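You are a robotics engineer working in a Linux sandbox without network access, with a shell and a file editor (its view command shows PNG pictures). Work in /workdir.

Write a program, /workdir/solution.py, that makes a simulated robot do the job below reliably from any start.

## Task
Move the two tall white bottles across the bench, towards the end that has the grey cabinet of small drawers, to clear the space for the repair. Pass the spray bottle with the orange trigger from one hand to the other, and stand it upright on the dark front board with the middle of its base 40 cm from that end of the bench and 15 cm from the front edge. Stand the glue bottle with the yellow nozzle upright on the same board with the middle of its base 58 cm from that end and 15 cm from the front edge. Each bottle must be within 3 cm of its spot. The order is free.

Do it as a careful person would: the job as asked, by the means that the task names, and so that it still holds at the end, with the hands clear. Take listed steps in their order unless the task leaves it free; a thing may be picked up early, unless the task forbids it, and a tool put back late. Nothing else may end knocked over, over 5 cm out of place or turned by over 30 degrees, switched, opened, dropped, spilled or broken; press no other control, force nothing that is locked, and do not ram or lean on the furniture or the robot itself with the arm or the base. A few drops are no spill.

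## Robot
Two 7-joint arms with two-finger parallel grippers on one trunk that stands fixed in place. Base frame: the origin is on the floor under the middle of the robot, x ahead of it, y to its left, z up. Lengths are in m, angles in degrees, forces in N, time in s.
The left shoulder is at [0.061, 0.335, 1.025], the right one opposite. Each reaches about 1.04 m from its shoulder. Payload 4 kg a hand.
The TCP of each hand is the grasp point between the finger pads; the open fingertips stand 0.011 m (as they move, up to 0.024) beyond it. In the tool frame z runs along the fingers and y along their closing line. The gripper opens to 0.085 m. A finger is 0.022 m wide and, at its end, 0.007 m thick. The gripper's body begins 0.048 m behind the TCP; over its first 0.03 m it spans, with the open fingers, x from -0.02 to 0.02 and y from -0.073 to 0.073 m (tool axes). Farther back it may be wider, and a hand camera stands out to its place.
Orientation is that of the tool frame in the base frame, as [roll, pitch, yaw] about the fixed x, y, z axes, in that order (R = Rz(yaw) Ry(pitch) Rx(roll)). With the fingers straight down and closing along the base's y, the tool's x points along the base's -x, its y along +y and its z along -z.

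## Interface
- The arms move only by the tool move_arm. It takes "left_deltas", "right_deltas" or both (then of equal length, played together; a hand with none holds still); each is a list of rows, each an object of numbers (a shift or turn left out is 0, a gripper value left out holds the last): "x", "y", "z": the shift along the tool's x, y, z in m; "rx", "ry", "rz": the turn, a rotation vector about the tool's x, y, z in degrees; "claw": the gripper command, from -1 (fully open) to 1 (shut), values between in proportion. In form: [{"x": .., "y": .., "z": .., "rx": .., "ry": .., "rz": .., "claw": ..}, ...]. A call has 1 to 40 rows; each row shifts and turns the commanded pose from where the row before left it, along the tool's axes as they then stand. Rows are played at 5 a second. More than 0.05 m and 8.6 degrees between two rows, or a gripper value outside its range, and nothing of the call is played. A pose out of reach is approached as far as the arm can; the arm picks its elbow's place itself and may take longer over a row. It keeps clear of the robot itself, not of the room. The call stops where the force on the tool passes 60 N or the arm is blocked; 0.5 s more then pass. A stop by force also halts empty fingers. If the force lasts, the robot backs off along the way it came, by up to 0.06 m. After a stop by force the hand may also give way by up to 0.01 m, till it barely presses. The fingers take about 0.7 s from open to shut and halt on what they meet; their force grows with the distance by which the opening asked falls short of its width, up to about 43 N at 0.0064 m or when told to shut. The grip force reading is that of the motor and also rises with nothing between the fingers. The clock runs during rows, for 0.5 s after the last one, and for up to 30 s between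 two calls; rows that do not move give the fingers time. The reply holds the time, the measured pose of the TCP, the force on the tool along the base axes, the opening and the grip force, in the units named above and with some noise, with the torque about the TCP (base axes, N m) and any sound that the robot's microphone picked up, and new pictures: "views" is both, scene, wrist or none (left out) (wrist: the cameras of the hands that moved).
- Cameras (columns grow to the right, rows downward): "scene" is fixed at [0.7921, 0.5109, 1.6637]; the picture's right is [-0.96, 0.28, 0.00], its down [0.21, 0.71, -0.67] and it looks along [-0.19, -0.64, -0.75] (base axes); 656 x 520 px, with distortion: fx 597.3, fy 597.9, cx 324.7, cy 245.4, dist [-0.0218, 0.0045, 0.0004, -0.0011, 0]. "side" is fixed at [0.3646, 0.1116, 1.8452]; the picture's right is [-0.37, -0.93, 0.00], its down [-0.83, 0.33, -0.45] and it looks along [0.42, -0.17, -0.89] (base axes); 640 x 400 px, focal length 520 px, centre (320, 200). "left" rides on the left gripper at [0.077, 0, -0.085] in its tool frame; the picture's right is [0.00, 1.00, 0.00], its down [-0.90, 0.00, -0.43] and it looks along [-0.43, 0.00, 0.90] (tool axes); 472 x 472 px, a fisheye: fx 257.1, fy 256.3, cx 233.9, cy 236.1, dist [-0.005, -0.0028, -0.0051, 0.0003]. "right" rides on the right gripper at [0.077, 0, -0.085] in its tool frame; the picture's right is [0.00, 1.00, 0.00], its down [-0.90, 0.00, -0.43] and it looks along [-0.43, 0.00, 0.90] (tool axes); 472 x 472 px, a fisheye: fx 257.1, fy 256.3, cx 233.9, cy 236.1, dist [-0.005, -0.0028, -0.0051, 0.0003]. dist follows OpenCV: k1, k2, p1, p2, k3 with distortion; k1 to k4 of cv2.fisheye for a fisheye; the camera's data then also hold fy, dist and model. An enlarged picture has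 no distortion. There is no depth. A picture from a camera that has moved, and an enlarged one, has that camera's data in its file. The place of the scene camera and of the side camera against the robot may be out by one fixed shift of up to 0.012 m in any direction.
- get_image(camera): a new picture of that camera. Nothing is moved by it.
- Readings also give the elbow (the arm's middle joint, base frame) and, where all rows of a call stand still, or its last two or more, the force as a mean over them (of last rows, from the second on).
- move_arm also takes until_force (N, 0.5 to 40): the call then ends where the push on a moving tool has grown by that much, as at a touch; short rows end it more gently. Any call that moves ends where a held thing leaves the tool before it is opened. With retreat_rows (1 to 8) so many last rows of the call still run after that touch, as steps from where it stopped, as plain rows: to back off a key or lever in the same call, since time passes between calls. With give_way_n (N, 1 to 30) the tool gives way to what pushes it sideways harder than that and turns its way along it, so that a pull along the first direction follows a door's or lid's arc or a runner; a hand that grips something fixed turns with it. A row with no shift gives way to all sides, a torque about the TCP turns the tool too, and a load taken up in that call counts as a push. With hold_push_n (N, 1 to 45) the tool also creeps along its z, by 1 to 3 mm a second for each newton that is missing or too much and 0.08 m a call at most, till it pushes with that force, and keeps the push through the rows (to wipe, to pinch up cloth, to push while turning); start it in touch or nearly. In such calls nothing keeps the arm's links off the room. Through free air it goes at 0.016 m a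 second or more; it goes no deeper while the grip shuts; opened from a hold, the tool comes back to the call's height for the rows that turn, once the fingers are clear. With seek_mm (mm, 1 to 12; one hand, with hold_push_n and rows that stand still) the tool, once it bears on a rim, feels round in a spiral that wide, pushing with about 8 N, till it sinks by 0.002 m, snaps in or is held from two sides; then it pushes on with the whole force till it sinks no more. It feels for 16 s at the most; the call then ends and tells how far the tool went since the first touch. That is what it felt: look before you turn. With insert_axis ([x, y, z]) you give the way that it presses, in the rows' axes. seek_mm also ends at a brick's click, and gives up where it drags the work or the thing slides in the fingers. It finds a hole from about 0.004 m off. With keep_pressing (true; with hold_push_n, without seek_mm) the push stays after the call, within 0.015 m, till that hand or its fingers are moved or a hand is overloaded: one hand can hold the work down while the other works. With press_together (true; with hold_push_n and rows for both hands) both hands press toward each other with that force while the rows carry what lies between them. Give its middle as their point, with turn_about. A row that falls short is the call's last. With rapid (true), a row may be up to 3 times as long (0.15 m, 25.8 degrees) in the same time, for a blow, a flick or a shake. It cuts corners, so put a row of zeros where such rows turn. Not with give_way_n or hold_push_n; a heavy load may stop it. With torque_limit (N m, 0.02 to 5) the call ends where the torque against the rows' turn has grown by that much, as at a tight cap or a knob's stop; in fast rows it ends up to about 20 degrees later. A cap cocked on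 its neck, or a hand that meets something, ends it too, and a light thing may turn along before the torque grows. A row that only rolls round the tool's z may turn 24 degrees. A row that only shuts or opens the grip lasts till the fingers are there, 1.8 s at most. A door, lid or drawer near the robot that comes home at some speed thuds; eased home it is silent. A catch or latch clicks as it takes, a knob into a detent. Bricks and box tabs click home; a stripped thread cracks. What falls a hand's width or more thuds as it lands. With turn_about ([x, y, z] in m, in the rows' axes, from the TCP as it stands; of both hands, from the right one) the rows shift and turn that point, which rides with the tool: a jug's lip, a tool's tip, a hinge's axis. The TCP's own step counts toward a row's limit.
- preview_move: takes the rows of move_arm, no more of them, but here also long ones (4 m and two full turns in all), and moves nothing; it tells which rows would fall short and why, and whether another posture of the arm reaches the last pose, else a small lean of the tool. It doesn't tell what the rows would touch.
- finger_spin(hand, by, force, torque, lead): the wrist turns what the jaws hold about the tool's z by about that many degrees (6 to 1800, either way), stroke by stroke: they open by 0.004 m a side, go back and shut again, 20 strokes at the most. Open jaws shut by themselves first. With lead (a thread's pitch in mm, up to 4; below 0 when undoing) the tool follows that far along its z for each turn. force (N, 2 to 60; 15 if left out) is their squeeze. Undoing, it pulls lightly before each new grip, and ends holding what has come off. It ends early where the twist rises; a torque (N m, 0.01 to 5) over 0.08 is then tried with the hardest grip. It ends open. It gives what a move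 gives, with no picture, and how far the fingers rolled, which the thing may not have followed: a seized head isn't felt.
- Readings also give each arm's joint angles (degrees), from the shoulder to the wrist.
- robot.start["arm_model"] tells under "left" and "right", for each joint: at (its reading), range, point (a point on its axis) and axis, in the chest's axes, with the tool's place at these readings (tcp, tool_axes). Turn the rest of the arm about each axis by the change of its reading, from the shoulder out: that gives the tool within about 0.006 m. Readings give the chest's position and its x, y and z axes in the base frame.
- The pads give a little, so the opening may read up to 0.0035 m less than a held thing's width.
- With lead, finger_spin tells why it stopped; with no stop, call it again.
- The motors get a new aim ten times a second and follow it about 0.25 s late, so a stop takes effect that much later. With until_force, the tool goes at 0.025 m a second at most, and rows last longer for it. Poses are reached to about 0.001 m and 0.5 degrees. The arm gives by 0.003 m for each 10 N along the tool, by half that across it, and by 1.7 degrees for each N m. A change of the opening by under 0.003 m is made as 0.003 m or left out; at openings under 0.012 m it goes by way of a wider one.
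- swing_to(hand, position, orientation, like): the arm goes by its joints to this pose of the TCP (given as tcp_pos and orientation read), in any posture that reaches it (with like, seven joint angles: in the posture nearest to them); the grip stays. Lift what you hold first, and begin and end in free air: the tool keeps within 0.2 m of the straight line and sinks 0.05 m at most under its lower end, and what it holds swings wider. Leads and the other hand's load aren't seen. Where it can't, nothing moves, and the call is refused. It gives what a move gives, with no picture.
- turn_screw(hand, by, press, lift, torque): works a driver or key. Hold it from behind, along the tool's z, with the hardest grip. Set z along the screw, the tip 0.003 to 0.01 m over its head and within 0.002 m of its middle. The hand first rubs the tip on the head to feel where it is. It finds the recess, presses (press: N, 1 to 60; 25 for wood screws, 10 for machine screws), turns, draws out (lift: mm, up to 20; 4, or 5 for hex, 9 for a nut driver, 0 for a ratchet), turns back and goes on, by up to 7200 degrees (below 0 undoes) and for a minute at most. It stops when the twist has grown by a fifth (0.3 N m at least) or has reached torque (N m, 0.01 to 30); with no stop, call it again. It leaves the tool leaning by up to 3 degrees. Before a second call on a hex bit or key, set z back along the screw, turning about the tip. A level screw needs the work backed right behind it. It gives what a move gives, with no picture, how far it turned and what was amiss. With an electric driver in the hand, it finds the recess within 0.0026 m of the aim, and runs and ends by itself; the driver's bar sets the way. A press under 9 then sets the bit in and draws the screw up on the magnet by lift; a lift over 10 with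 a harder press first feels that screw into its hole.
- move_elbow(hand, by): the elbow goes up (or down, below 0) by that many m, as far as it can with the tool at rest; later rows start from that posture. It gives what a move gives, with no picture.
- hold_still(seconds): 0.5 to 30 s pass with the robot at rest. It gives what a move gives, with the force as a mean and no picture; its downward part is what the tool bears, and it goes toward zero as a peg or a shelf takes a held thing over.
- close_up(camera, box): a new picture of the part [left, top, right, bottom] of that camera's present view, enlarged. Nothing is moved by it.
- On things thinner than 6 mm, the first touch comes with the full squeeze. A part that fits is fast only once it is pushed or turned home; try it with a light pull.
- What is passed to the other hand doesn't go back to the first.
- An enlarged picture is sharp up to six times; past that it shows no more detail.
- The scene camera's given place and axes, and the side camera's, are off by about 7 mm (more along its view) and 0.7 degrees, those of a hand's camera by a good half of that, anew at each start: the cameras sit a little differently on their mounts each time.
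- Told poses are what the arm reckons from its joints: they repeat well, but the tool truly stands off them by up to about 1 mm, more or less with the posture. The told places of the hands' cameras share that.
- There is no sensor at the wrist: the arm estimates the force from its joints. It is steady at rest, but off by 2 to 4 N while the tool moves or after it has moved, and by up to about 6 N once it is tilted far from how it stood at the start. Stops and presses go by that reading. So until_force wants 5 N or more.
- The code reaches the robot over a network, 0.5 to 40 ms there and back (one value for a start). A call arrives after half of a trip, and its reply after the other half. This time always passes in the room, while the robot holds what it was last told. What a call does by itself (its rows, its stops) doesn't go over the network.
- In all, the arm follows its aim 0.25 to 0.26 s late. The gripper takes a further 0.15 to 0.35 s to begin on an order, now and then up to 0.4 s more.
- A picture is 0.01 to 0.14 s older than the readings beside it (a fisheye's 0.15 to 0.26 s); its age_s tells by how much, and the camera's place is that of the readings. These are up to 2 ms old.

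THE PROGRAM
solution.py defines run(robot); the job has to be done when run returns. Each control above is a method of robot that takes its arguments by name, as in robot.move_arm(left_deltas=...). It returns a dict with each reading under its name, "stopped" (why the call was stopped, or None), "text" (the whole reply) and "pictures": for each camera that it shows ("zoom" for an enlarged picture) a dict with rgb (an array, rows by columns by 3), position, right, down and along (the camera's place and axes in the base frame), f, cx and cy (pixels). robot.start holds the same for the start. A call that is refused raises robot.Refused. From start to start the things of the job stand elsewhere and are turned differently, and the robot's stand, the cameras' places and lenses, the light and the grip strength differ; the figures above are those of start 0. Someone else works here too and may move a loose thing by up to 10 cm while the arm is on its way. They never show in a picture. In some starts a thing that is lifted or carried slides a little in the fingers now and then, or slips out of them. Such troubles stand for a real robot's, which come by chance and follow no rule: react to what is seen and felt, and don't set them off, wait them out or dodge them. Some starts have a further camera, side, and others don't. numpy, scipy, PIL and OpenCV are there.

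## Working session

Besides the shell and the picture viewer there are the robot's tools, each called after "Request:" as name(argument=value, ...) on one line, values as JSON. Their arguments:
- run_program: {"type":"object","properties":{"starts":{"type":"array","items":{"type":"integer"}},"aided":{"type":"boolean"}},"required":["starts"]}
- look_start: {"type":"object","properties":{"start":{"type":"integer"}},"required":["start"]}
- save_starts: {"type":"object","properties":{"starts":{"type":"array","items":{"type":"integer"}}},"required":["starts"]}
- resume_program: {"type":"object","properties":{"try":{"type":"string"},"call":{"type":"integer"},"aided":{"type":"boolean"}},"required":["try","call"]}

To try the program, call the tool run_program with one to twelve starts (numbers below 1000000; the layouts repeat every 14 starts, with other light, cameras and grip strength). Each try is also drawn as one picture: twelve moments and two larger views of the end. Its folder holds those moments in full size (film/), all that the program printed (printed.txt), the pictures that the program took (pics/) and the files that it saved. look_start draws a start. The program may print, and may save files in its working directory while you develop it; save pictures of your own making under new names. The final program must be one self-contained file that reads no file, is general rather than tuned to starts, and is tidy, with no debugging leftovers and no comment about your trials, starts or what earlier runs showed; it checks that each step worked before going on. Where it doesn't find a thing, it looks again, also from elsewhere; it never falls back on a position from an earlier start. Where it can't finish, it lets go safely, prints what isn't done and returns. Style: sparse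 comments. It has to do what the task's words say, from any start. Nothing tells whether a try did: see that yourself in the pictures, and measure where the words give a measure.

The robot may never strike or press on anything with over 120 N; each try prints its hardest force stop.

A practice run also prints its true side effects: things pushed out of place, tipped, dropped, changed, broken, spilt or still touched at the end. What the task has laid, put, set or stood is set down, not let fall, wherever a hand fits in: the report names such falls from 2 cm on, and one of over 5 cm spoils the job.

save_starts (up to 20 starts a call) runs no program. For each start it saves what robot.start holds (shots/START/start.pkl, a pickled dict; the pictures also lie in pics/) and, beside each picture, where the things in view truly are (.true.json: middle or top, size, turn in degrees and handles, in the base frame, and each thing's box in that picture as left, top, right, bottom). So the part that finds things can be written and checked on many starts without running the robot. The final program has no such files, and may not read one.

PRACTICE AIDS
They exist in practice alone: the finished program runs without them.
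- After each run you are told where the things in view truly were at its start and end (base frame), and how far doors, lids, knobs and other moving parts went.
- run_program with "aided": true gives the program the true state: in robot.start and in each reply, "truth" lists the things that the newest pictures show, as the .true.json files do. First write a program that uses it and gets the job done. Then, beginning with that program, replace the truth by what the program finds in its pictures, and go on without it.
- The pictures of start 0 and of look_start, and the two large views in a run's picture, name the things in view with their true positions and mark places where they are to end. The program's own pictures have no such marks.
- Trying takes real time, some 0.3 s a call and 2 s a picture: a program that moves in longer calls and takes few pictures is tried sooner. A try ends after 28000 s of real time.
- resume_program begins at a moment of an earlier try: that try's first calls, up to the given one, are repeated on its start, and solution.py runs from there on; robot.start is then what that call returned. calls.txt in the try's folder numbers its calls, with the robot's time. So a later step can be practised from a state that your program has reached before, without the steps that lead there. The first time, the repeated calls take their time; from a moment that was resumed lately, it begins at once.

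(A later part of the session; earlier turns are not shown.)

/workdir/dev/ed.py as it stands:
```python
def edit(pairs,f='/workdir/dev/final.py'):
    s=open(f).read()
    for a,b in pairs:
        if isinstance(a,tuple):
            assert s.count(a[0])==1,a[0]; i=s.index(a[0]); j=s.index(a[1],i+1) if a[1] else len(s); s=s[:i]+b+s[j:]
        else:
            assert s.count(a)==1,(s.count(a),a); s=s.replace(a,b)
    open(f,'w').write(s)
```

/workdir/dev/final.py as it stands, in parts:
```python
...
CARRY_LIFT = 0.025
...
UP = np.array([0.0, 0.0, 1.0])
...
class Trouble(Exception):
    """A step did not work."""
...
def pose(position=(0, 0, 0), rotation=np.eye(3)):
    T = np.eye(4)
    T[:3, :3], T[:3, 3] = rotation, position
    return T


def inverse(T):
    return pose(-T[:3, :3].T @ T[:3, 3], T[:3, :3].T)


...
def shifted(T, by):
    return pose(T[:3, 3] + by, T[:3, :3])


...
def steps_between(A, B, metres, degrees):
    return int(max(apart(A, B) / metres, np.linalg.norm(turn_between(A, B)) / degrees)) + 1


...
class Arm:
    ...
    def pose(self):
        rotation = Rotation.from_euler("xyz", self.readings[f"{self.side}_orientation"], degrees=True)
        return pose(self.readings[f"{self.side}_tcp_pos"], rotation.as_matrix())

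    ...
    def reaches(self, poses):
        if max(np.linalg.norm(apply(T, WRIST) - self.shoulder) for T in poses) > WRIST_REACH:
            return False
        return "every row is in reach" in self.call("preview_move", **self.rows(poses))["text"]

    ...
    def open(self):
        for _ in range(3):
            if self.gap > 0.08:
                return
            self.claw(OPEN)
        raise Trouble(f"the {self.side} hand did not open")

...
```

```bash
cd /workdir; grep -v "OBS.* glue" runs/021_start219/log.txt | cut -c1-190 | grep -m2 -B26 "Setback" | uniq | cut -c1-190 | head -40; echo ....; grep -n "^>> \(carry\|make_h\|pass\)" -A1 runs/021_start219/log.txt | cut -c1-170 | tail -24
```

```text
237.5 R move_ [ 0.56  -0.459  1.2  ] 38 22 F [1.2, -1.3, 0.1] gap 0.0852 0.1 [-25  17  31  96 -77  88 111] 
      OBS106 spra seen - [0.77] [ 0.726 -0.287  0.85 ] yaw -148 tilt 0.0 ERR [-3. -1. -0.] 0 ttilt 0 foot 0.85 0.4s
>> fetch spray bottle   
   preview right right hand would fall short: row 1, 2 (row 1: joint 4 at its end (1 is at the shoulder); short by 0.103 m and 21.0 degrees; another posture of the arm
   preview right right hand would fall short: row 1, 2, 3 (row 1: joint 4 at its end (1 is at the shoulder); short by 0.077 m and 14.0 degrees; another posture of the 
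   preview right right hand would fall short: row 1 (row 1: joint 4 at its end (1 is at the shoulder); short by 0.022 m and 4.0 degrees; another posture of the arm rea
>> close_on right spray bottle  
241.3 R move_ [ 0.584 -0.344  1.033] 22 -4 F [3.2, -1.3, -0.3] gap 0.0852 0.1 [ -16   45   17  140 -130  106  176] 
      OBS108 spra seen - [0.75] [ 0.726 -0.287  0.85 ] yaw -148 tilt 0.0 ERR [-3. -1. -0.] -0 ttilt 0 foot 0.85 0.4s
244.3 R move_ [ 0.655 -0.316  1.04 ] 22 -4 F [1.6, -2.5, 0.3] gap 0.0852 0.0 [  -8   44   14  130 -140   95  168] 
      OBS110 spra seen - [0.73] [ 0.726 -0.287  0.85 ] yaw -148 tilt 0.0 ERR [-3. -1. -0.] -0 ttilt 0 foot 0.85 0.4s
246.4 R move_ [ 0.725 -0.288  1.044] 22 -4 F [2.8, -1.0, 0.3] gap 0.0852 0.1 [  -3   45   12  119 -148   85  164] 
      OBS112 spra seen - [0.72] [ 0.727 -0.287  0.85 ] yaw -148 tilt 0.0 ERR [-2. -1. -0.] 0 ttilt 0 foot 0.85 0.4s
248.4 R move_ [ 0.724 -0.288  1.044] 22 -4 F [2.6, -0.7, 0.1] gap 0.0296 42.6 [  -3   45   12  119 -148   85  164] 
249.8 R move_ [ 0.725 -0.289  1.069] 22 -4 F [2.9, -2.3, -6.4] gap 0.0296 42.6 [  -2   42   12  119 -147   82  162] 
      OBS114 spra seen right [0.6, 0.7] [ 0.726 -0.284  0.874] yaw -148 tilt 1.0 rel [-0.001 -0.     0.003] ERR [-3. -0. -0.] -0 ttilt 0 foot 0.874 2.4s
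>> carry spray bottle 
   preview right right hand would fall short: row 1, 2, 3 (row 1: joint 5, 7 at its end (1 is at the shoulder); short by 0.126 m and 1.0 degrees; another posture of th
Setback: there is no clear way to carry the spray bottle.
--
275.0 R move_ [ 0.56  -0.459  1.201] 38 22 F [1.0, -1.2, 0.1] gap 0.0852 0.0 [-23  17  34  96 -77  88 111] 
      OBS122 spra seen - [0.77] [ 0.726 -0.288  0.85 ] yaw -149 tilt 0.0 ERR [-4. -2. -0.] -1 ttilt 0 foot 0.85 0.4s
>> fetch spray bottle   
   preview right right hand would fall short: row 1, 2 (row 1: joint 4 at its end (1 is at the shoulder); short by 0.105 m and 22.0 degrees; another posture of the arm
   preview right right hand would fall short: row 1, 2, 3 (row 1: joint 4, 7 at its end (1 is at the shoulder); short by 0.077 m and 14.0 degrees; another posture of t
   preview right right hand would fall short: row 1 (row 1: joint 4, 7 at its end (1 is at the shoulder); short by 0.04 m and 7.0 degrees; another posture of the arm r
>> close_on right spray bottle  
278.7 R move_ [ 0.585 -0.343  1.034] 22 -4 F [2.6, -1.4, -0.2] gap 0.0852 0.1 [ -15   46   18  141 -131  107  176] 
      OBS124 spra seen - [0.76] [ 0.727 -0.285  0.85 ] yaw -148 tilt 0.0 ERR [-3.  1. -0.] 0 ttilt 0 foot 0.85 0.4s
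281.6 R move_ [ 0.655 -0.313  1.038] 22 -4 F [2.5, -1.2, 0.7] gap 0.0852 0.1 [  -7   44   14  131 -142   95  168] 
      OBS126 spra seen - [0.72] [ 0.727 -0.287  0.85 ] yaw -148 tilt 0.0 ERR [-3. -1. -0.] 0 ttilt 0 foot 0.85 0.4s
283.7 R move_ [ 0.726 -0.286  1.044] 21 -4 F [0.6, -1.4, 2.2] gap 0.0852 0.0 [  -2   45   12  119 -149   84  164] 
      OBS128 spra seen - [0.71] [ 0.727 -0.287  0.85 ] yaw -148 tilt 0.0 ERR [-3. -1. -1.] 0 ttilt 0 foot 0.85 0.4s
285.9 R move_ [ 0.725 -0.287  1.045] 21 -4 F [0.6, -2.0, 2.5] gap 0.0296 42.5 [  -2   45   12  120 -149   85  164] 
287.2 R move_ [ 0.725 -0.287  1.069] 21 -4 F [1.8, -0.4, -7.7] gap 0.0296 42.9 [  -1   41   13  120 -149   82  162] 
      OBS130 spra seen right [0.71] [ 0.727 -0.284  0.874] yaw -148 tilt 0.5 rel [-0.001 -0.     0.003] ERR [-3. -0. -0.] -0 ttilt 1 foot 0.874 0.6s
>> carry spray bottle 
   preview right right hand would fall short: row 1, 2, 3 (row 1: joint 5, 7 at its end (1 is at the shoulder); short by 0.135 m and 1.0 degrees; another posture of th
Setback: there is no clear way to carry the spray bottle.
....
--
855:>> carry spray bottle 
856-   preview right right hand would fall short: row 1, 2, 3, 4 (row 1: joint 5 at its end (1 is at the shoulder); short by 0.134 m and 1.0 degrees; another posture of t
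--
901:>> carry spray bottle 
902-   preview right right hand would fall short: row 1, 2, 3, 4 (row 1: joint 5 at its end (1 is at the shoulder); short by 0.134 m and 0.0 degrees; another posture of t
--
947:>> carry spray bottle 
948-   preview right right hand would fall short: row 1, 2, 3, 4 (row 1: joint 5 at its end (1 is at the shoulder); short by 0.13 m and 1.0 degrees; another posture of th
--
993:>> carry spray bottle 
994-   preview right right hand would fall short: row 1, 2, 3 (row 1: joint 5, 7 at its end (1 is at the shoulder); short by 0.126 m and 1.0 degrees; another posture of t
--
1039:>> carry spray bottle 
1040-   preview right right hand would fall short: row 1, 2, 3 (row 1: joint 5, 7 at its end (1 is at the shoulder); short by 0.126 m and 1.0 degrees; another posture of 
--
1084:>> carry spray bottle 
1085-867.1 R move_ [ 0.719 -0.232  1.069] 12 -4 F [1.9, -2.6, -6.3] gap 0.03 43.1 [-40  87 -89 122   3 -71  86] 
--
1130:>> pass_over
1131->> close_on left spray bottle  
--
1149:>> carry spray bottle 
1150-926.9 L move_ [0.701 0.317 1.024] -66 0 F [-1.4, 0.3, -4.8] gap 0.0456 42.3 [-37  60 -18  76 -76  82 133] 
```

```bash
cd /workdir; grep -v "OBS" runs/021_start207/log.txt | cut -c1-190 | grep -m2 -B9 "Setback" | cut -c1-190; echo; grep -v "OBS" runs/021_start219/log.txt | grep -v preview | grep -m1 -B14 Setback | cut -c1-170
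```

```text
58.8 R move_ [ 0.679 -0.25   1.053] -8 1 F [-0.2, 1.2, -9.4] gap 0.0352 33.8 [  71   82   93  129 -174   50   93] 
>> set_down spray bottle 
60.8 R move_ [ 0.68  -0.251  1.04 ] -8 1 F [0.8, -0.1, -8.0] gap 0.0352 33.6 [  71   88   96  129 -171   51   85] 
63.5 R move_ [ 0.679 -0.253  1.031] -9 0 F [0.5, -0.2, -4.8] gap 0.0352 34.0 [  70   98  102  130 -167   52   72] stopped in row 10 (right hand): the force on the tool changed by as much as 
65.5 R move_ [ 0.679 -0.252  1.031] -9 0 F [-0.3, 0.3, -0.7] gap 0.0847 0.1 [  70   98  102  130 -166   52   72] 
67.7 R move_ [ 0.574 -0.236  1.032] -9 0 F [-0.5, 0.1, -1.2] gap 0.0847 0.0 [  80  107  113  145 -153   59   58] 
68.9 R hold_ [ 0.574 -0.235  1.031] -9 0 F [-0.5, 0.0, -1.1] gap 0.0847 0.0 [  80  107  113  145 -153   59   58] 
70.0 R hold_ [ 0.574 -0.235  1.031] -9 0 F [-0.4, 0.1, -1.0] gap 0.0847 0.0 [  80  107  113  145 -153   59   58] 
71.1 R hold_ [ 0.574 -0.235  1.031] -9 0 F [-0.6, 0.1, -1.0] gap 0.0847 0.0 [  80  107  113  145 -153   59   58] 
Setback in harness the right hand did not arrive: it fell short
--
115.6 R move_ [ 0.621 -0.303  1.027] 37 0 F [-0.2, -0.6, -0.3] gap 0.0851 0.1 [ -23   43    5  126 -117   88  168] 
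117.8 R move_ [ 0.681 -0.258  1.028] 37 0 F [0.0, 0.2, -0.6] gap 0.0851 0.1 [ -15   44    2  118 -126   81  165] 
131.7 R move_ [ 0.68  -0.258  1.028] 36 0 F [-0.1, 0.2, -0.8] gap 0.0369 33.4 [ -15   44    2  118 -126   81  165] 
133.0 R move_ [ 0.681 -0.258  1.054] 36 0 F [0.1, -0.9, -7.7] gap 0.0369 33.2 [ -15   40    3  118 -125   79  161] 
>> carry spray bottle 
   preview right right hand would fall short: row 3 (row 3: joint 4 at its end (1 is at the shoulder); short by 0.06 m and 0.0 degrees; no clear posture reaches the la
   preview right right hand would fall short: row 3 (row 3: joint 4, 7 at its end (1 is at the shoulder); short by 0.014 m and 0.0 degrees; another posture of the arm 
   preview right right hand would fall short: row 3 (row 3: joint 4 at its end (1 is at the shoulder); short by 0.06 m and 0.0 degrees; no clear posture reaches the la
   preview right right hand would fall short: row 3 (row 3: joint 4, 7 at its end (1 is at the shoulder); short by 0.014 m and 0.0 degrees; another posture of the arm 
Setback in harness there is no clear way to carry the spray bottle

227.2 R move_ [ 0.725 -0.29   1.029] 55 0 F [4.0, -2.3, -2.3] gap 0.0352 42.5 [ -16   54   13   89 -105   91  140] stopped in row 10 (right hand): the force on the tool c
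231.6 R move_ [ 0.725 -0.291  1.029] 55 0 F [3.0, -1.9, 1.5] gap 0.0852 0.2 [ -16   54   12   89 -105   91  140] 
234.6 R move_ [ 0.656 -0.389  1.028] 55 0 F [2.3, -2.0, -0.4] gap 0.0852 0.1 [-28  53  16  91 -96 101 143] 
>> let_go
>> survey
237.5 R move_ [ 0.56  -0.459  1.2  ] 38 22 F [1.2, -1.3, 0.1] gap 0.0852 0.1 [-25  17  31  96 -77  88 111] 
>> fetch spray bottle   
>> close_on right spray bottle  
241.3 R move_ [ 0.584 -0.344  1.033] 22 -4 F [3.2, -1.3, -0.3] gap 0.0852 0.1 [ -16   45   17  140 -130  106  176] 
244.3 R move_ [ 0.655 -0.316  1.04 ] 22 -4 F [1.6, -2.5, 0.3] gap 0.0852 0.0 [  -8   44   14  130 -140   95  168] 
246.4 R move_ [ 0.725 -0.288  1.044] 22 -4 F [2.8, -1.0, 0.3] gap 0.0852 0.1 [  -3   45   12  119 -148   85  164] 
248.4 R move_ [ 0.724 -0.288  1.044] 22 -4 F [2.6, -0.7, 0.1] gap 0.0296 42.6 [  -3   45   12  119 -148   85  164] 
249.8 R move_ [ 0.725 -0.289  1.069] 22 -4 F [2.9, -2.3, -6.4] gap 0.0296 42.6 [  -2   42   12  119 -147   82  162] 
>> carry spray bottle 
Setback: there is no clear way to carry the spray bottle.
```

```bash
cd /workdir/dev && python3 - <<'E'
from ed import edit
edit([
("arm.reaches([*way[1:], shifted(end, -CARRY_LIFT * UP), away])","arm.reaches([*way, shifted(end, -CARRY_LIFT * UP), away])"),
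("arm.reaches([*way[1:], away])","arm.reaches([*way, away])"),
("        self.engaged = False\n\n    @property\n    def pose(self):","        self.engaged = False\n        self.dead_ends = []\n\n    @property\n    def pose(self):"),
("""            if plan(arm, bottle, inverse(hand) @ bottle.pose, shifted(hand, CARRY_LIFT * UP)):
""","""            lifted = shifted(hand, CARRY_LIFT * UP)
            if (all(steps_between(lifted, T, 0.012, 5) > 1 for T in arm.dead_ends)
                    and plan(arm, bottle, inverse(hand) @ bottle.pose, lifted)):
"""),
("""        if not way:
            raise Trouble(f"there is no clear way to carry""","""        if not way:
            arm.dead_ends.append(arm.pose)
            raise Trouble(f"there is no clear way to carry"""),
])
E
cd /workdir; cat dev/final.py dev/wrap.py dev/harness.py > solution.py; python3 -m py_compile solution.py && echo ok
```

```text
ok
```

Request:
run_program(starts=[219,225,213], aided=true)

```text
start 219: the program ran to its end; ended at 595 s after 658 calls; force stops 0; side effects: none; picture: runs/022_start219/film.png
truly, at the start (base frame, m): spray bottle middle [0.755, -0.29, 0.985], turned -90.0 degrees; bench front board top [0.73, -0.29, 0.85], turned -90.0 degrees; glue bottle middle [0.745, -0.095, 0.937], turned -113.0 degrees
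truly, at the end (base frame, m): spray bottle middle [0.742, 0.33, 0.985], turned -55.0 degrees; bench front board top [0.73, -0.29, 0.85], turned -90.0 degrees; glue bottle middle [0.741, 0.149, 0.937], turned -112.0 degrees; spray bottle trigger middle [0.72, 0.36, 1.075], turned to -0.0 degrees (shut 0.0, open 20.0)
truly, parts that move: spray bottle trigger turns from 0 (shut) to 20 (open) degrees: -0 at the start, -0 to -0 on the way, -0 at the end; right stick yoke turns from -28 (shut) to 28 (open) degrees: 0.4 at the start, 0.4 to 0.5 on the way, 0.5 at the end; right control stick turns from 0 (shut) to 28 (open) degrees: 0 at the start, 0 to 0 on the way, 0 at the end; left stick yoke turns from -28 (shut) to 28 (open) degrees: 0.4 at the start, 0.4 to 0.5 on the way, 0.5 at the end; left control stick turns from 0 (shut) to 28 (open) degrees: 0 at the start, 0 to 0 on the way, 0 at the end; yellow toggle switch turns from -14 (shut) to 14 (open) degrees: 14 at the start, 14 to 14 on the way, 14 at the end; aerial tip slides from 0 (shut) to 145 (open) mm: -0 at the start, -0 to -0 on the way, -0 at the end
Setback: the right hand did not arrive: stopped in row 4 (right hand): the held thing left the tool; the commanded pose is now the measured one. | Setback: there is no clear way to carry the spray bottle. | Setback: there is no clear way to carry the spray bottle. | Setback: there is no clear way to carry the spray bottle. | Setback: the left hand did not get hold of the spray bottle. | Setback: there is no clear way to carry the spray bottle.

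start 225: the program ran to its end; ended at 389 s after 330 calls; force stops 0; side effects: sprayer is still touched; picture: runs/022_start225/film.png
truly, at the start (base frame, m): spray bottle middle [0.833, -0.225, 0.985], turned -90.0 degrees; bench front board top [0.78, -0.29, 0.85], turned -90.0 degrees; glue bottle middle [0.809, -0.065, 0.937], turned 50.0 degrees
truly, at the end (base frame, m): spray bottle middle [0.588, -0.538, 1.171], turned 105.0 degrees; bench front board top [0.78, -0.29, 0.85], turned -90.0 degrees; glue bottle middle [0.791, 0.15, 0.937], turned 69.0 degrees; spray bottle trigger middle [0.601, -0.56, 1.265], turned to -0.0 degrees (shut 0.0, open 20.0)
truly, parts that move: spray bottle trigger turns from 0 (shut) to 20 (open) degrees: -0 at the start, -0 to -0 on the way, -0 at the end; left stick yoke turns from -28 (shut) to 28 (open) degrees: 0.4 at the start, 0.4 to 0.4 on the way, 0.4 at the end; right stick yoke turns from -28 (shut) to 28 (open) degrees: 0.4 at the start, 0.4 to 0.4 on the way, 0.4 at the end; left control stick turns from 0 (shut) to 28 (open) degrees: 0 at the start, 0 to 0 on the way, 0 at the end; yellow toggle switch turns from -14 (shut) to 14 (open) degrees: 14 at the start, 14 to 14 on the way, 14 at the end; right control stick turns from 0 (shut) to 28 (open) degrees: 0 at the start, 0 to 0 on the way, 0 at the end; aerial tip slides from 0 (shut) to 145 (open) mm: -0 at the start, -0 to -0 on the way, -0 at the end
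Setback in harness the spray bottle has slid in the right hand | Setback: the spray bottle has slid in the right hand. | Setback: the right hand did not arrive: it fell short. | Setback: the right hand did not arrive: it fell short. | Not done: the spray bottle is not seen standing on its spot and has not been passed from hand to hand.

start 213: the program ran to its end; ended at 365 s after 418 calls; force stops 0; side effects: none; picture: runs/022_start213/film.png
truly, at the start (base frame, m): spray bottle middle [0.726, -0.195, 0.985], turned -90.0 degrees; bench front board top [0.73, -0.34, 0.85], turned -90.0 degrees; glue bottle middle [0.76, -0.086, 0.937], turned 148.0 degrees; spray bottle trigger middle [0.726, -0.159, 1.075], turned to -0.0 degrees (shut 0.0, open 20.0)
truly, at the end (base frame, m): spray bottle middle [0.742, 0.28, 0.985], turned -55.0 degrees; bench front board top [0.73, -0.34, 0.85], turned -90.0 degrees; glue bottle middle [0.741, 0.101, 0.937], turned 131.0 degrees; spray bottle trigger middle [0.721, 0.31, 1.075], turned to -0.0 degrees (shut 0.0, open 20.0)
truly, parts that move: spray bottle trigger turns from 0 (shut) to 20 (open) degrees: -0 at the start, -0 to -0 on the way, -0 at the end; left stick yoke turns from -28 (shut) to 28 (open) degrees: 0.4 at the start, 0.4 to 0.4 on the way, 0.4 at the end; left control stick turns from 0 (shut) to 28 (open) degrees: 0 at the start, 0 to 0 on the way, 0 at the end; right stick yoke turns from -28 (shut) to 28 (open) degrees: 0.4 at the start, 0.4 to 0.4 on the way, 0.4 at the end; right control stick turns from 0 (shut) to 28 (open) degrees: 0 at the start, 0 to 0 on the way, 0 at the end; yellow toggle switch turns from -14 (shut) to 14 (open) degrees: 14 at the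 start, 14 to 14 on the way, 14 at the end; aerial tip slides from 0 (shut) to 145 (open) mm: -0 at the start, -0 to -0 on the way, -0 at the end; red toggle switch turns from -14 (shut) to 14 (open) degrees: 14 at the start, 14 to 14 on the way, 14 at the end
Setback: there is no clear way to carry the spray bottle.
```

```bash
cd /workdir; grep -v "OBS.* glue" runs/022_start225/log.txt | grep -v preview | cut -c1-190 | grep -m1 -B28 "UNSEEN"; echo; echo === 219;  grep -v "OBS.* glue" runs/022_start219/log.txt | grep -v preview | cut -c1-190 | grep -B14 -A8 "did not get hold"
```

```text
      OBS142 spra seen right [0.63] [0.678 0.23  0.873] yaw -177 tilt 3.1 rel [-0.003 -0.    -0.02 ] ERR [-1.  1. -1.] 1 ttilt 2 foot 0.871 0.6s
316.1 R move_ [0.689 0.28  1.048] 6 -3 F [0.8, 0.5, -3.7] gap 0.0336 30.6 [ 40  86 -79  51  -6 -85  84] 
317.2 R hold_ [0.689 0.281 1.048] 6 -3 F [1.5, 0.8, -3.9] gap 0.0333 30.6 [ 40  86 -79  51  -6 -85  84] 
318.3 R hold_ [0.689 0.281 1.048] 6 -3 F [1.5, 0.6, -4.0] gap 0.0333 30.7 [ 40  86 -79  51  -6 -85  84] 
319.4 R hold_ [0.689 0.281 1.048] 6 -3 F [1.4, 0.7, -3.9] gap 0.0333 31.4 [ 40  86 -79  51  -6 -85  84] 
Setback: the right hand did not arrive: it fell short.
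>> let_go
      OBS144 spra seen right [0.51, 0.51] [0.676 0.27  0.85 ] yaw -180 tilt 3.0 rel [-0.002  0.002 -0.021] ERR [-1. -4. -1.] -1 ttilt 1 foot 0.849 2.4s
>> set_down spray bottle 
323.0 R move_ [0.689 0.28  1.048] 6 -3 F [1.6, 2.2, -3.9] gap 0.0333 30.8 [ 40  86 -79  51  -6 -85  84] 
324.1 R move_ [0.688 0.281 1.048] 6 -3 F [0.9, 1.6, -4.2] gap 0.0333 30.7 [ 40  86 -79  51  -6 -85  84] 
      OBS146 spra seen right [0.57, 0.57] [0.676 0.27  0.851] yaw -180 tilt 3.0 rel [-0.002  0.002 -0.021] ERR [ 0. -3. -1.] 0 ttilt 1 foot 0.849 2.2s
328.1 R move_ [0.689 0.281 1.049] 6 -3 F [1.6, 0.7, -3.3] gap 0.0852 0.4 [ 40  86 -79  51  -6 -85  83] 
329.2 R move_ [0.688 0.28  1.049] 6 -4 F [0.3, 1.6, -4.5] gap 0.0852 0.1 [ 40  86 -79  51  -6 -85  83] 
330.3 R hold_ [0.688 0.281 1.049] 6 -4 F [0.3, 1.6, -4.2] gap 0.0852 0.3 [ 40  86 -79  51  -6 -85  83] 
331.4 R hold_ [0.688 0.281 1.049] 6 -4 F [0.3, 1.7, -4.2] gap 0.0852 0.6 [ 40  86 -79  51  -6 -85  83] 
332.6 R hold_ [0.688 0.281 1.049] 6 -4 F [0.3, 1.6, -4.3] gap 0.0852 0.2 [ 40  86 -79  51  -6 -85  83] 
334.9 R move_ [0.568 0.267 1.056] 6 -5 F [0.5, 1.5, 0.7] gap 0.0852 0.1 [  42   85  -80   70   -6 -106   82] 
336.0 R hold_ [0.569 0.267 1.054] 6 -5 F [0.7, 1.7, -5.4] gap 0.0852 0.1 [  42   85  -80   70   -5 -106   82] 
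337.1 R hold_ [0.569 0.267 1.054] 6 -5 F [0.7, 1.7, -5.4] gap 0.0852 0.1 [  42   85  -80   70   -5 -106   82] 
338.2 R hold_ [0.569 0.267 1.054] 6 -5 F [0.7, 1.8, -5.4] gap 0.0852 0.1 [  42   85  -80   70   -5 -106   82] 
Setback: the right hand did not arrive: it fell short.
>> let_go
>> survey
346.4 R move_ [ 0.562 -0.459  1.208] 38 22 F [0.8, 1.5, -7.5] gap 0.0852 0.0 [-94  50 -96  92  -4  44  59] 
347.5 R hold_ [ 0.562 -0.459  1.208] 38 22 F [0.7, 1.5, -7.5] gap 0.0852 0.0 [-94  50 -96  92  -4  44  59] 
348.6 R hold_ [ 0.562 -0.459  1.208] 38 22 F [0.6, 1.5, -7.5] gap 0.0852 0.1 [-94  50 -96  92  -4  44  59] 
349.8 R hold_ [ 0.562 -0.459  1.208] 38 22 F [0.7, 1.5, -7.5] gap 0.0852 0.1 [-94  50 -96  92  -4  44  59] 
      OBS148 spra UNSEEN - [0.03, 0.06, 0.19, 0.14, 0.17, 0.1, 0.04] [0.676 0.27  0.851] yaw -180 tilt 3.0 ERR [  98.  777. -136.] 42 ttilt 8 foot 0.978 9.7s

=== 219
      OBS218 spra seen right [0.88] [0.641 0.277 0.875] yaw -119 tilt 0.4 rel [0.    0.001 0.003] ERR [-1. -2. -0.] -0 ttilt 0 foot 0.875 0.6s
443.6 R move_ [0.651 0.288 1.068] 62 -4 F [1.2, -3.5, -8.7] gap 0.0296 43.2 [  46   55   15   81 -153   59  150] 
      OBS220 spra seen right [0.89] [0.651 0.292 0.875] yaw -109 tilt 0.9 rel [0.    0.001 0.002] ERR [-0. -2. -1.] -1 ttilt 1 foot 0.874 0.5s
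445.3 R move_ [0.66  0.3   1.069] 72 -4 F [1.5, -3.3, -7.2] gap 0.0296 43.0 [  41   59   14   70 -137   61  137] 
      OBS222 spra seen right [0.87] [0.658 0.301 0.875] yaw -99 tilt 0.9 rel [0.001 0.001 0.002] ERR [-1. -3. -0.] -1 ttilt 1 foot 0.875 0.5s
>> pass_over
>> close_on left spray bottle  
448.4 L move_ [0.632 0.451 1.024] -79 0 F [-1.3, 0.6, -1.4] gap 0.0852 0.0 [-45  70 -14  50 -64 109 120] 
      OBS224 spra seen right [0.73] [0.658 0.303 0.875] yaw -98 tilt 0.9 rel [0.001 0.    0.003] ERR [-1. -2. -1.] 0 ttilt 1 foot 0.874 2.2s
452.2 L move_ [0.646 0.378 1.025] -79 0 F [-0.9, 0.7, -2.3] gap 0.0852 0.1 [-41  65 -16  62 -65 100 125] 
      OBS226 spra seen right [0.74] [0.658 0.303 0.874] yaw -98 tilt 0.9 rel [0.    0.    0.003] ERR [-1. -2. -1.] 0 ttilt 1 foot 0.874 2.1s
455.9 L move_ [0.661 0.304 1.024] -79 0 F [-1.9, 2.1, -2.1] gap 0.0852 0.1 [-36  63 -18  69 -67  92 129] 
      OBS228 spra seen right [0.57, 0.57] [0.657 0.305 0.873] yaw -97 tilt 1.3 rel [-0.    -0.     0.004] ERR [-1. -1. -1.] 1 ttilt 1 foot 0.874 2.1s
460.1 L move_ [0.66  0.305 1.024] -80 0 F [-4.2, 2.8, -2.1] gap 0.0501 41.9 [-36  64 -18  68 -67  93 128] 
Setback: the left hand did not get hold of the spray bottle.
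>> let_go
461.4 L move_ [0.66  0.305 1.024] -79 0 F [-2.2, 1.7, -2.3] gap 0.0852 0.0 [-36  63 -18  68 -67  93 128] 
463.7 L move_ [0.638 0.423 1.024] -79 0 F [-1.8, 0.0, -3.3] gap 0.0852 0.1 [-44  68 -17  54 -63 105 122] 
      OBS230 spra seen right [0.73] [0.659 0.302 0.875] yaw -98 tilt 0.8 rel [0.001 0.001 0.002] ERR [-1. -3.  0.] 0 ttilt 1 foot 0.874 2.2s
>> set_down spray bottle 
467.3 R move_ [0.66  0.3   1.054] 72 -4 F [1.9, -2.4, -7.0] gap 0.0296 42.9 [  40   60   14   70 -137   62  138] 
470.0 R move_ [0.66  0.3   1.043] 72 -4 F [-0.1, -2.9, -0.4] gap 0.0296 43.0 [  40   62   14   70 -138   63  139] 
      OBS232 spra seen right [0.73] [0.659 0.304 0.85 ] yaw -98 tilt 0.8 rel [0.001 0.001 0.003] ERR [-1. -2. -0.] 0 ttilt 1 foot 0.85 2.3s
```

```bash
cd /workdir; grep -v "OBS.* glue" runs/022_start225/log.txt | grep -v preview | cut -c1-175 | grep -m1 -B56 "OBS142"
```

```text
213.2 R move_ [ 0.699 -0.22   1.028] -8 0 F [0.4, 1.9, 3.4] gap 0.0849 0.0 [  72   99  101  124 -167   44   70] 
      OBS98 spra seen - [0.7] [ 0.775 -0.232  0.85 ] yaw 147 tilt 0.0 ERR [-0.  3. -0.] 1 ttilt 0 foot 0.85 0.3s
215.3 R move_ [ 0.772 -0.233  1.028] -8 0 F [0.4, 0.5, 4.3] gap 0.0849 0.0 [  64   98  102  112 -166   40   68] 
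      OBS100 spra seen - [0.64] [ 0.774 -0.232  0.85 ] yaw 146 tilt 0.0 ERR [-1.  3. -1.] 0 ttilt 0 foot 0.85 0.4s
217.4 R move_ [ 0.772 -0.233  1.028] -9 0 F [-0.1, 0.4, 4.1] gap 0.0351 44.6 [  64   98  101  112 -166   40   68] 
219.5 R move_ [ 0.772 -0.232  1.053] -9 0 F [-0.4, 0.4, -4.1] gap 0.0351 44.3 [  64   94  103  112 -163   41   69] 
      OBS102 spra seen right [0.6, 0.6] [ 0.775 -0.233  0.874] yaw 146 tilt 0.4 rel [-0.001 -0.     0.002] ERR [-1.  2. -1.] 0 ttilt 0 foot 0.875 2.4s
>> carry spray bottle 
223.3 R move_ [ 0.773 -0.233  1.053] 6 0 F [-0.4, 1.0, -5.6] gap 0.0351 44.9 [  54   96  105  115 -173   68   73] 
      OBS104 spra seen right [0.63] [ 0.777 -0.233  0.875] yaw 161 tilt 0.8 rel [-0.001 -0.001  0.002] ERR [-1.  2. -1.] 0 ttilt 0 foot 0.875 0.6s
225.3 R move_ [ 0.775 -0.234  1.054] 21 0 F [0.3, 1.3, -5.2] gap 0.0351 45.0 [  43   86   94  112 -175   91   87] 
      OBS106 spra seen right [0.64] [ 0.778 -0.233  0.875] yaw 176 tilt 0.5 rel [-0.001 -0.001  0.002] ERR [-2.  1. -0.] 0 ttilt 0 foot 0.875 0.6s
227.3 R move_ [ 0.777 -0.234  1.052] 36 0 F [0.7, 1.6, -5.2] gap 0.0351 44.4 [  31   79   85  102 -168  106   98] 
      OBS108 spra seen right [0.68] [ 0.781 -0.232  0.874] yaw -169 tilt 0.9 rel [-0.    -0.     0.002] ERR [-1.  1. -1.] 0 ttilt 0 foot 0.874 0.6s
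229.5 R move_ [ 0.778 -0.234  1.053] 52 0 F [1.0, 3.3, -7.7] gap 0.0351 44.7 [  19   74   74   87 -156  114  105] 
      OBS110 spra seen right [0.63] [ 0.781 -0.227  0.875] yaw -154 tilt 1.5 rel [-0.    -0.001  0.003] ERR [-2.  2. -1.] -1 ttilt 0 foot 0.875 0.6s
>> set_down spray bottle 
231.7 R move_ [ 0.777 -0.24   1.039] 51 0 F [0.1, 2.6, -6.2] gap 0.0351 44.5 [  16   71   66   87 -149  112  113] 
234.6 R move_ [ 0.778 -0.239  1.028] 51 0 F [2.6, 2.8, -1.7] gap 0.0351 44.7 [  10   63   48   86 -135  104  125] stopped in row 10 (right hand): the force on the tool changed
      OBS112 spra seen right [0.65] [ 0.782 -0.234  0.85 ] yaw -154 tilt 1.2 rel [-0.    -0.001  0.003] ERR [-1.  1. -1.] -0 ttilt 0 foot 0.85 0.6s
237.2 R move_ [ 0.778 -0.239  1.028] 51 0 F [0.9, 2.8, 1.2] gap 0.0852 0.0 [  10   63   48   86 -135  104  126] 
239.5 R move_ [ 0.703 -0.333  1.029] 52 0 F [0.2, 2.4, 1.1] gap 0.0852 0.0 [ -11   55   30   94 -112  103  140] 
      OBS114 spra seen - [0.68] [ 0.779 -0.236  0.85 ] yaw -154 tilt 0.0 ERR [-2.  1. -0.] -1 ttilt 0 foot 0.85 0.4s
>> let_go
>> survey
243.5 R move_ [ 0.56  -0.461  1.199] 38 22 F [0.6, 1.1, -0.6] gap 0.0852 0.1 [-11  21  52  96 -82  96 113] 
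      OBS116 spra seen - [0.66] [ 0.779 -0.236  0.85 ] yaw -154 tilt 0.0 ERR [-2.  1. -0.] -1 ttilt 0 foot 0.85 0.4s
>> fetch spray bottle   
>> close_on right spray bottle  
264.4 R move_ [ 0.627 -0.253  1.033] 7 -4 F [0.1, 1.4, 4.0] gap 0.0852 0.0 [-37  84 -78 140   8 -97  78] 
      OBS118 spra seen - [0.74] [ 0.78  -0.237  0.85 ] yaw -153 tilt 0.0 ERR [-1. -0. -0.] 0 ttilt 0 foot 0.85 0.4s
266.6 R move_ [ 0.704 -0.246  1.039] 6 -4 F [0.2, 1.6, 3.6] gap 0.0852 0.1 [-37  84 -79 126   7 -83  77] 
      OBS120 spra seen - [0.71] [ 0.78  -0.238  0.85 ] yaw -152 tilt 0.0 ERR [-1. -1. -0.] 1 ttilt 0 foot 0.85 0.4s
268.6 R move_ [ 0.779 -0.238  1.044] 6 -4 F [0.5, 1.0, 3.9] gap 0.0852 0.1 [-34  83 -80 111   6 -72  76] 
      OBS122 spra seen - [0.69] [ 0.78  -0.238  0.85 ] yaw -152 tilt 0.0 ERR [-1. -1. -1.] 1 ttilt 0 foot 0.85 0.4s
271.2 R move_ [ 0.779 -0.238  1.044] 6 -4 F [0.0, 0.3, 3.5] gap 0.0297 44.7 [-34  83 -80 111   6 -72  76] 
273.3 R move_ [ 0.778 -0.238  1.07 ] 6 -4 F [1.9, 1.5, -3.6] gap 0.0327 34.1 [-34  81 -82 111   2 -71  77] 
      OBS124 spra seen right [0.57, 0.57] [ 0.772 -0.237  0.872] yaw -173 tilt 3.5 rel [-0.003 -0.    -0.018] ERR [ 0.  1. -1.] 1 ttilt 3 foot 0.87 2.5s
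>> carry spray bottle 
280.8 R move_ [ 0.76  -0.186  1.069] 6 -4 F [0.2, 0.9, -3.8] gap 0.0339 32.4 [-27  80 -82 113   0 -79  77] 
      OBS126 spra seen right [0.56, 0.56] [ 0.752 -0.187  0.872] yaw -176 tilt 3.4 rel [-0.003 -0.    -0.02 ] ERR [-0.  0. -1.] 1 ttilt 3 foot 0.869 2.5s
285.4 R move_ [ 0.742 -0.136  1.07 ] 6 -4 F [0.3, 1.0, -4.7] gap 0.0339 31.9 [-20  80 -82 113  -1 -87  78] 
      OBS128 spra seen right [0.58, 0.58] [ 0.734 -0.137  0.872] yaw -176 tilt 3.6 rel [-0.003 -0.    -0.02 ] ERR [ 0. -0. -1.] 1 ttilt 3 foot 0.87 2.4s
290.0 R move_ [ 0.723 -0.083  1.069] 6 -4 F [0.8, 1.2, -4.8] gap 0.0339 31.9 [-12  80 -82 111  -2 -93  79] 
      OBS130 spra seen right [0.59, 0.59] [ 0.716 -0.084  0.872] yaw -177 tilt 3.6 rel [-0.003 -0.    -0.02 ] ERR [ 1. -0. -1.] 0 ttilt 3 foot 0.869 2.4s
294.5 R move_ [ 0.706 -0.031  1.07 ] 6 -4 F [0.7, 1.3, -5.0] gap 0.0339 31.5 [ -3  80 -82 108  -4 -98  79] 
      OBS132 spra seen right [0.6, 0.6] [ 0.698 -0.031  0.873] yaw -176 tilt 3.5 rel [-0.003 -0.    -0.02 ] ERR [ 0.  0. -1.] 1 ttilt 3 foot 0.87 2.5s
299.2 R move_ [0.688 0.02  1.07 ] 6 -4 F [0.6, 1.2, -4.0] gap 0.0339 31.8 [   4   81  -81  104   -5 -102   80] 
      OBS134 spra seen right [0.68] [0.68  0.019 0.872] yaw -177 tilt 3.4 rel [-0.003 -0.    -0.02 ] ERR [ 0.  1. -1.] 0 ttilt 3 foot 0.87 0.7s
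301.8 R move_ [0.687 0.072 1.07 ] 6 -4 F [1.0, 1.6, -5.3] gap 0.0339 31.1 [  11   82  -82   97   -5 -101   81] 
      OBS136 spra seen right [0.62, 0.62] [0.678 0.071 0.872] yaw -177 tilt 3.2 rel [-0.003  0.    -0.02 ] ERR [-1.  0. -1.] 1 ttilt 3 foot 0.87 2.6s
306.4 R move_ [0.688 0.125 1.069] 6 -4 F [1.6, 1.4, -4.8] gap 0.0339 31.9 [ 18  82 -81  88  -5 -99  82] 
      OBS138 spra seen right [0.68] [0.678 0.126 0.872] yaw -176 tilt 3.1 rel [-0.003 -0.    -0.02 ] ERR [-1.  1. -1.] 2 ttilt 3 foot 0.87 0.6s
309.0 R move_ [0.688 0.176 1.069] 6 -4 F [1.2, 1.3, -5.8] gap 0.0339 31.5 [ 25  83 -81  77  -6 -95  83] 
      OBS140 spra seen right [0.56, 0.56] [0.679 0.176 0.872] yaw -177 tilt 3.2 rel [-0.003  0.    -0.02 ] ERR [ 0. -0. -1.] 1 ttilt 2 foot 0.87 2.4s
313.5 R move_ [0.688 0.229 1.07 ] 6 -4 F [2.1, 1.4, -5.0] gap 0.0339 31.2 [ 32  84 -81  66  -5 -91  84] 
      OBS142 spra seen right [0.63] [0.678 0.23  0.873] yaw -177 tilt 3.1 rel [-0.003 -0.    -0.02 ] ERR [-1.  1. -1.] 1 ttilt 2 foot 0.871 0.6s
```

View /workdir/runs/022_start225/film.png

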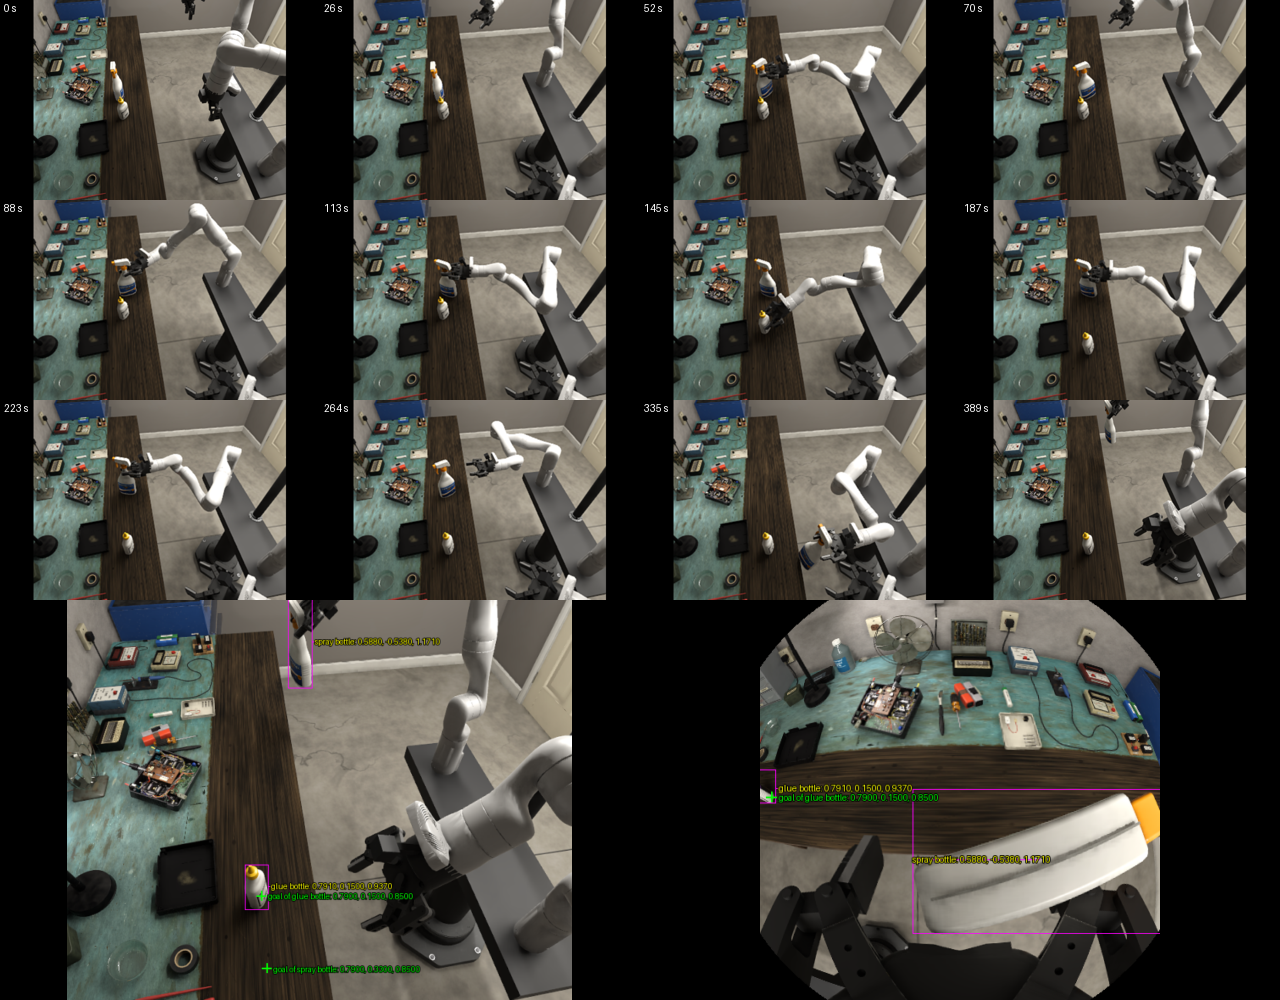

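```bash
cd /workdir/dev; cat show.py; python3 show.py 022_start225:122,124,146,148; grep -h "rel \[" ../runs/01[3-9]*/log.txt | grep "spra seen right" | sed 's/.*rel \[\(.*\)\].*ERR.*/\1/; s/.*rel \[\(.*\)\].*/\1/' | awk '{print $3}' | sort -g | uniq -c
```

```text
import sys,functools; from ds import *
import final as M
load=functools.lru_cache(4)(load)
def first(r,cam): return cv2.imread(f'/workdir/runs/{r}/pics/000_{cam}.png')[...,::-1]
def gains(im): return M.FLOOR_GREY/np.percentile(np.maximum(im,1),80,axis=(0,1))
def obs(r,n,deg=lambda im,cam:im):
    S=load(r); P=S[n-2:n]; hands=[(M.HandShape(p['gap']),p['hand']) for p in P]
    return P,[M.View(dict(p,rgb=deg(cv2.imdecode(p['rgb'],1),p['cam'])),gains(deg(first(r,p['cam']),p['cam'])),p['hand'][:3,:3]@p['off'],hands) for p in P]
def paint(v,items):
    im=v.picture['rgb'].copy()
    for sh,T in items:
        e,_,pa=v.outline(sh,T,[i for i in items if i[0] is not sh])
        for (a,b),c in zip(v.project(e),pa): cv2.line(im,tuple((a*16).astype(int)),tuple((b*16).astype(int)),[(255,0,0),(0,0,255),(0,255,0)][c],1,cv2.LINE_AA,4)
    return im
if __name__=='__main__':
    ims=[]
    for a in sys.argv[1:]:
        r,ns=a.split(':')
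        for n in ns.split(','):
            P,V=obs(r,int(n)); it=[(s,T) for s,T in zip((M.SPRAY_SHAPE,M.GLUE_SHAPE),P[1]['est']) if T is not None]
            for v in V: im=paint(v,it); cv2.putText(im,f'{r}:{n}',(4,14),0,.45,(255,255,0)); ims.append(im)
    while len(ims)%4: ims.append(ims[0]*0)
    cv2.imwrite('/workdir/pics/show.png',np.vstack([np.hstack(ims[i:i+4]) for i in range(0,len(ims),4)])[...,::-1])
      2 -0.024
      8 -0.023
      4 -0.022
      2 -0.011
     17 -0.01
      3 -0.009
      1 -0.007
      1 -0.004
      1 -0.002
      4 -0.001
      5 -0.
     31 0.
     77 0.001
     97 0.002
     63 0.003
     90 0.004
      9 0.005
      2 0.006
```

View /workdir/pics/show.png

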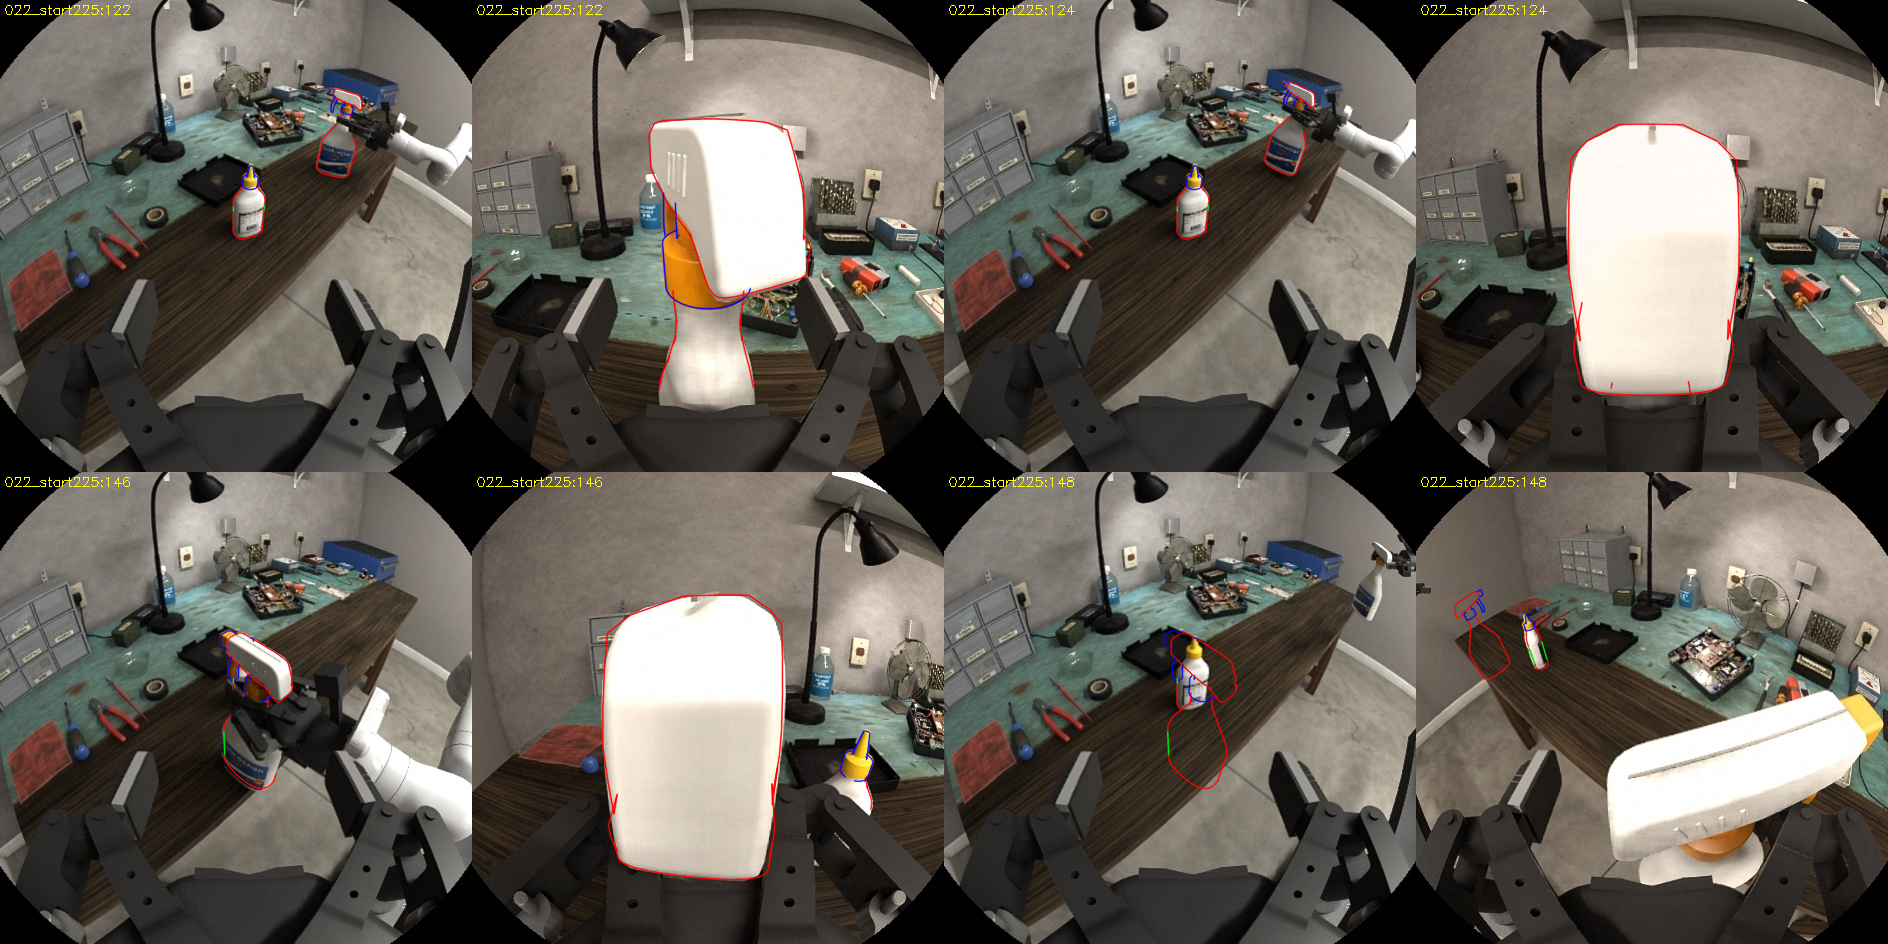

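```bash
cd /workdir; python3 - <<'E'
import glob,re
for d in sorted(glob.glob('runs/0[012]*')):
    try: L=open(d+'/log.txt').read().splitlines()
    except: continue
    z=[]
    for l in L:
        m=re.search(r'spra seen right.*yaw (\S+) tilt (\S+) rel \[(.*?)\]',l)
        if m: z.append(round(float(m[3].split()[2])*1000))
    if z and (min(z)<-5 or max(z)>8): print(d,z)
E
```

```text
runs/013_start34 [2, 2, -7, -10, -10, -9, -9, -10, -10, -10, -10, -10, -10, -10, -10]
runs/013_start36 [4, -22, -23, -24, -23, -23, -24, -23, -23, -23, -23, -23, -22, -22, -22]
runs/018_start36 [4, 4, 4, 4, 4, -10, -10, -10, -10, -11, -11, -10, -10, -9, -10]
runs/021_start214 [10, 10, 9, 9, 10, 7, 7, 6, 6, 6, 6, 6, 6, 6, 6, 6, 11, 12, 11, 11, 11, 9, 9, 10, 10, 10, 10, 10, 10, 10, 11, 10, 11, 11, 11, 11, 12, 13]
runs/022_start225 [3, 3, 3, 3, 3, 3, 3, 2, 2, 1, 5, 5, 5, 25, 15, 15, 2, 2, 2, 2, 3, 3, -18, -20, -20, -20, -20, -20, -20, -20, -20, -20, -21, -21]
```

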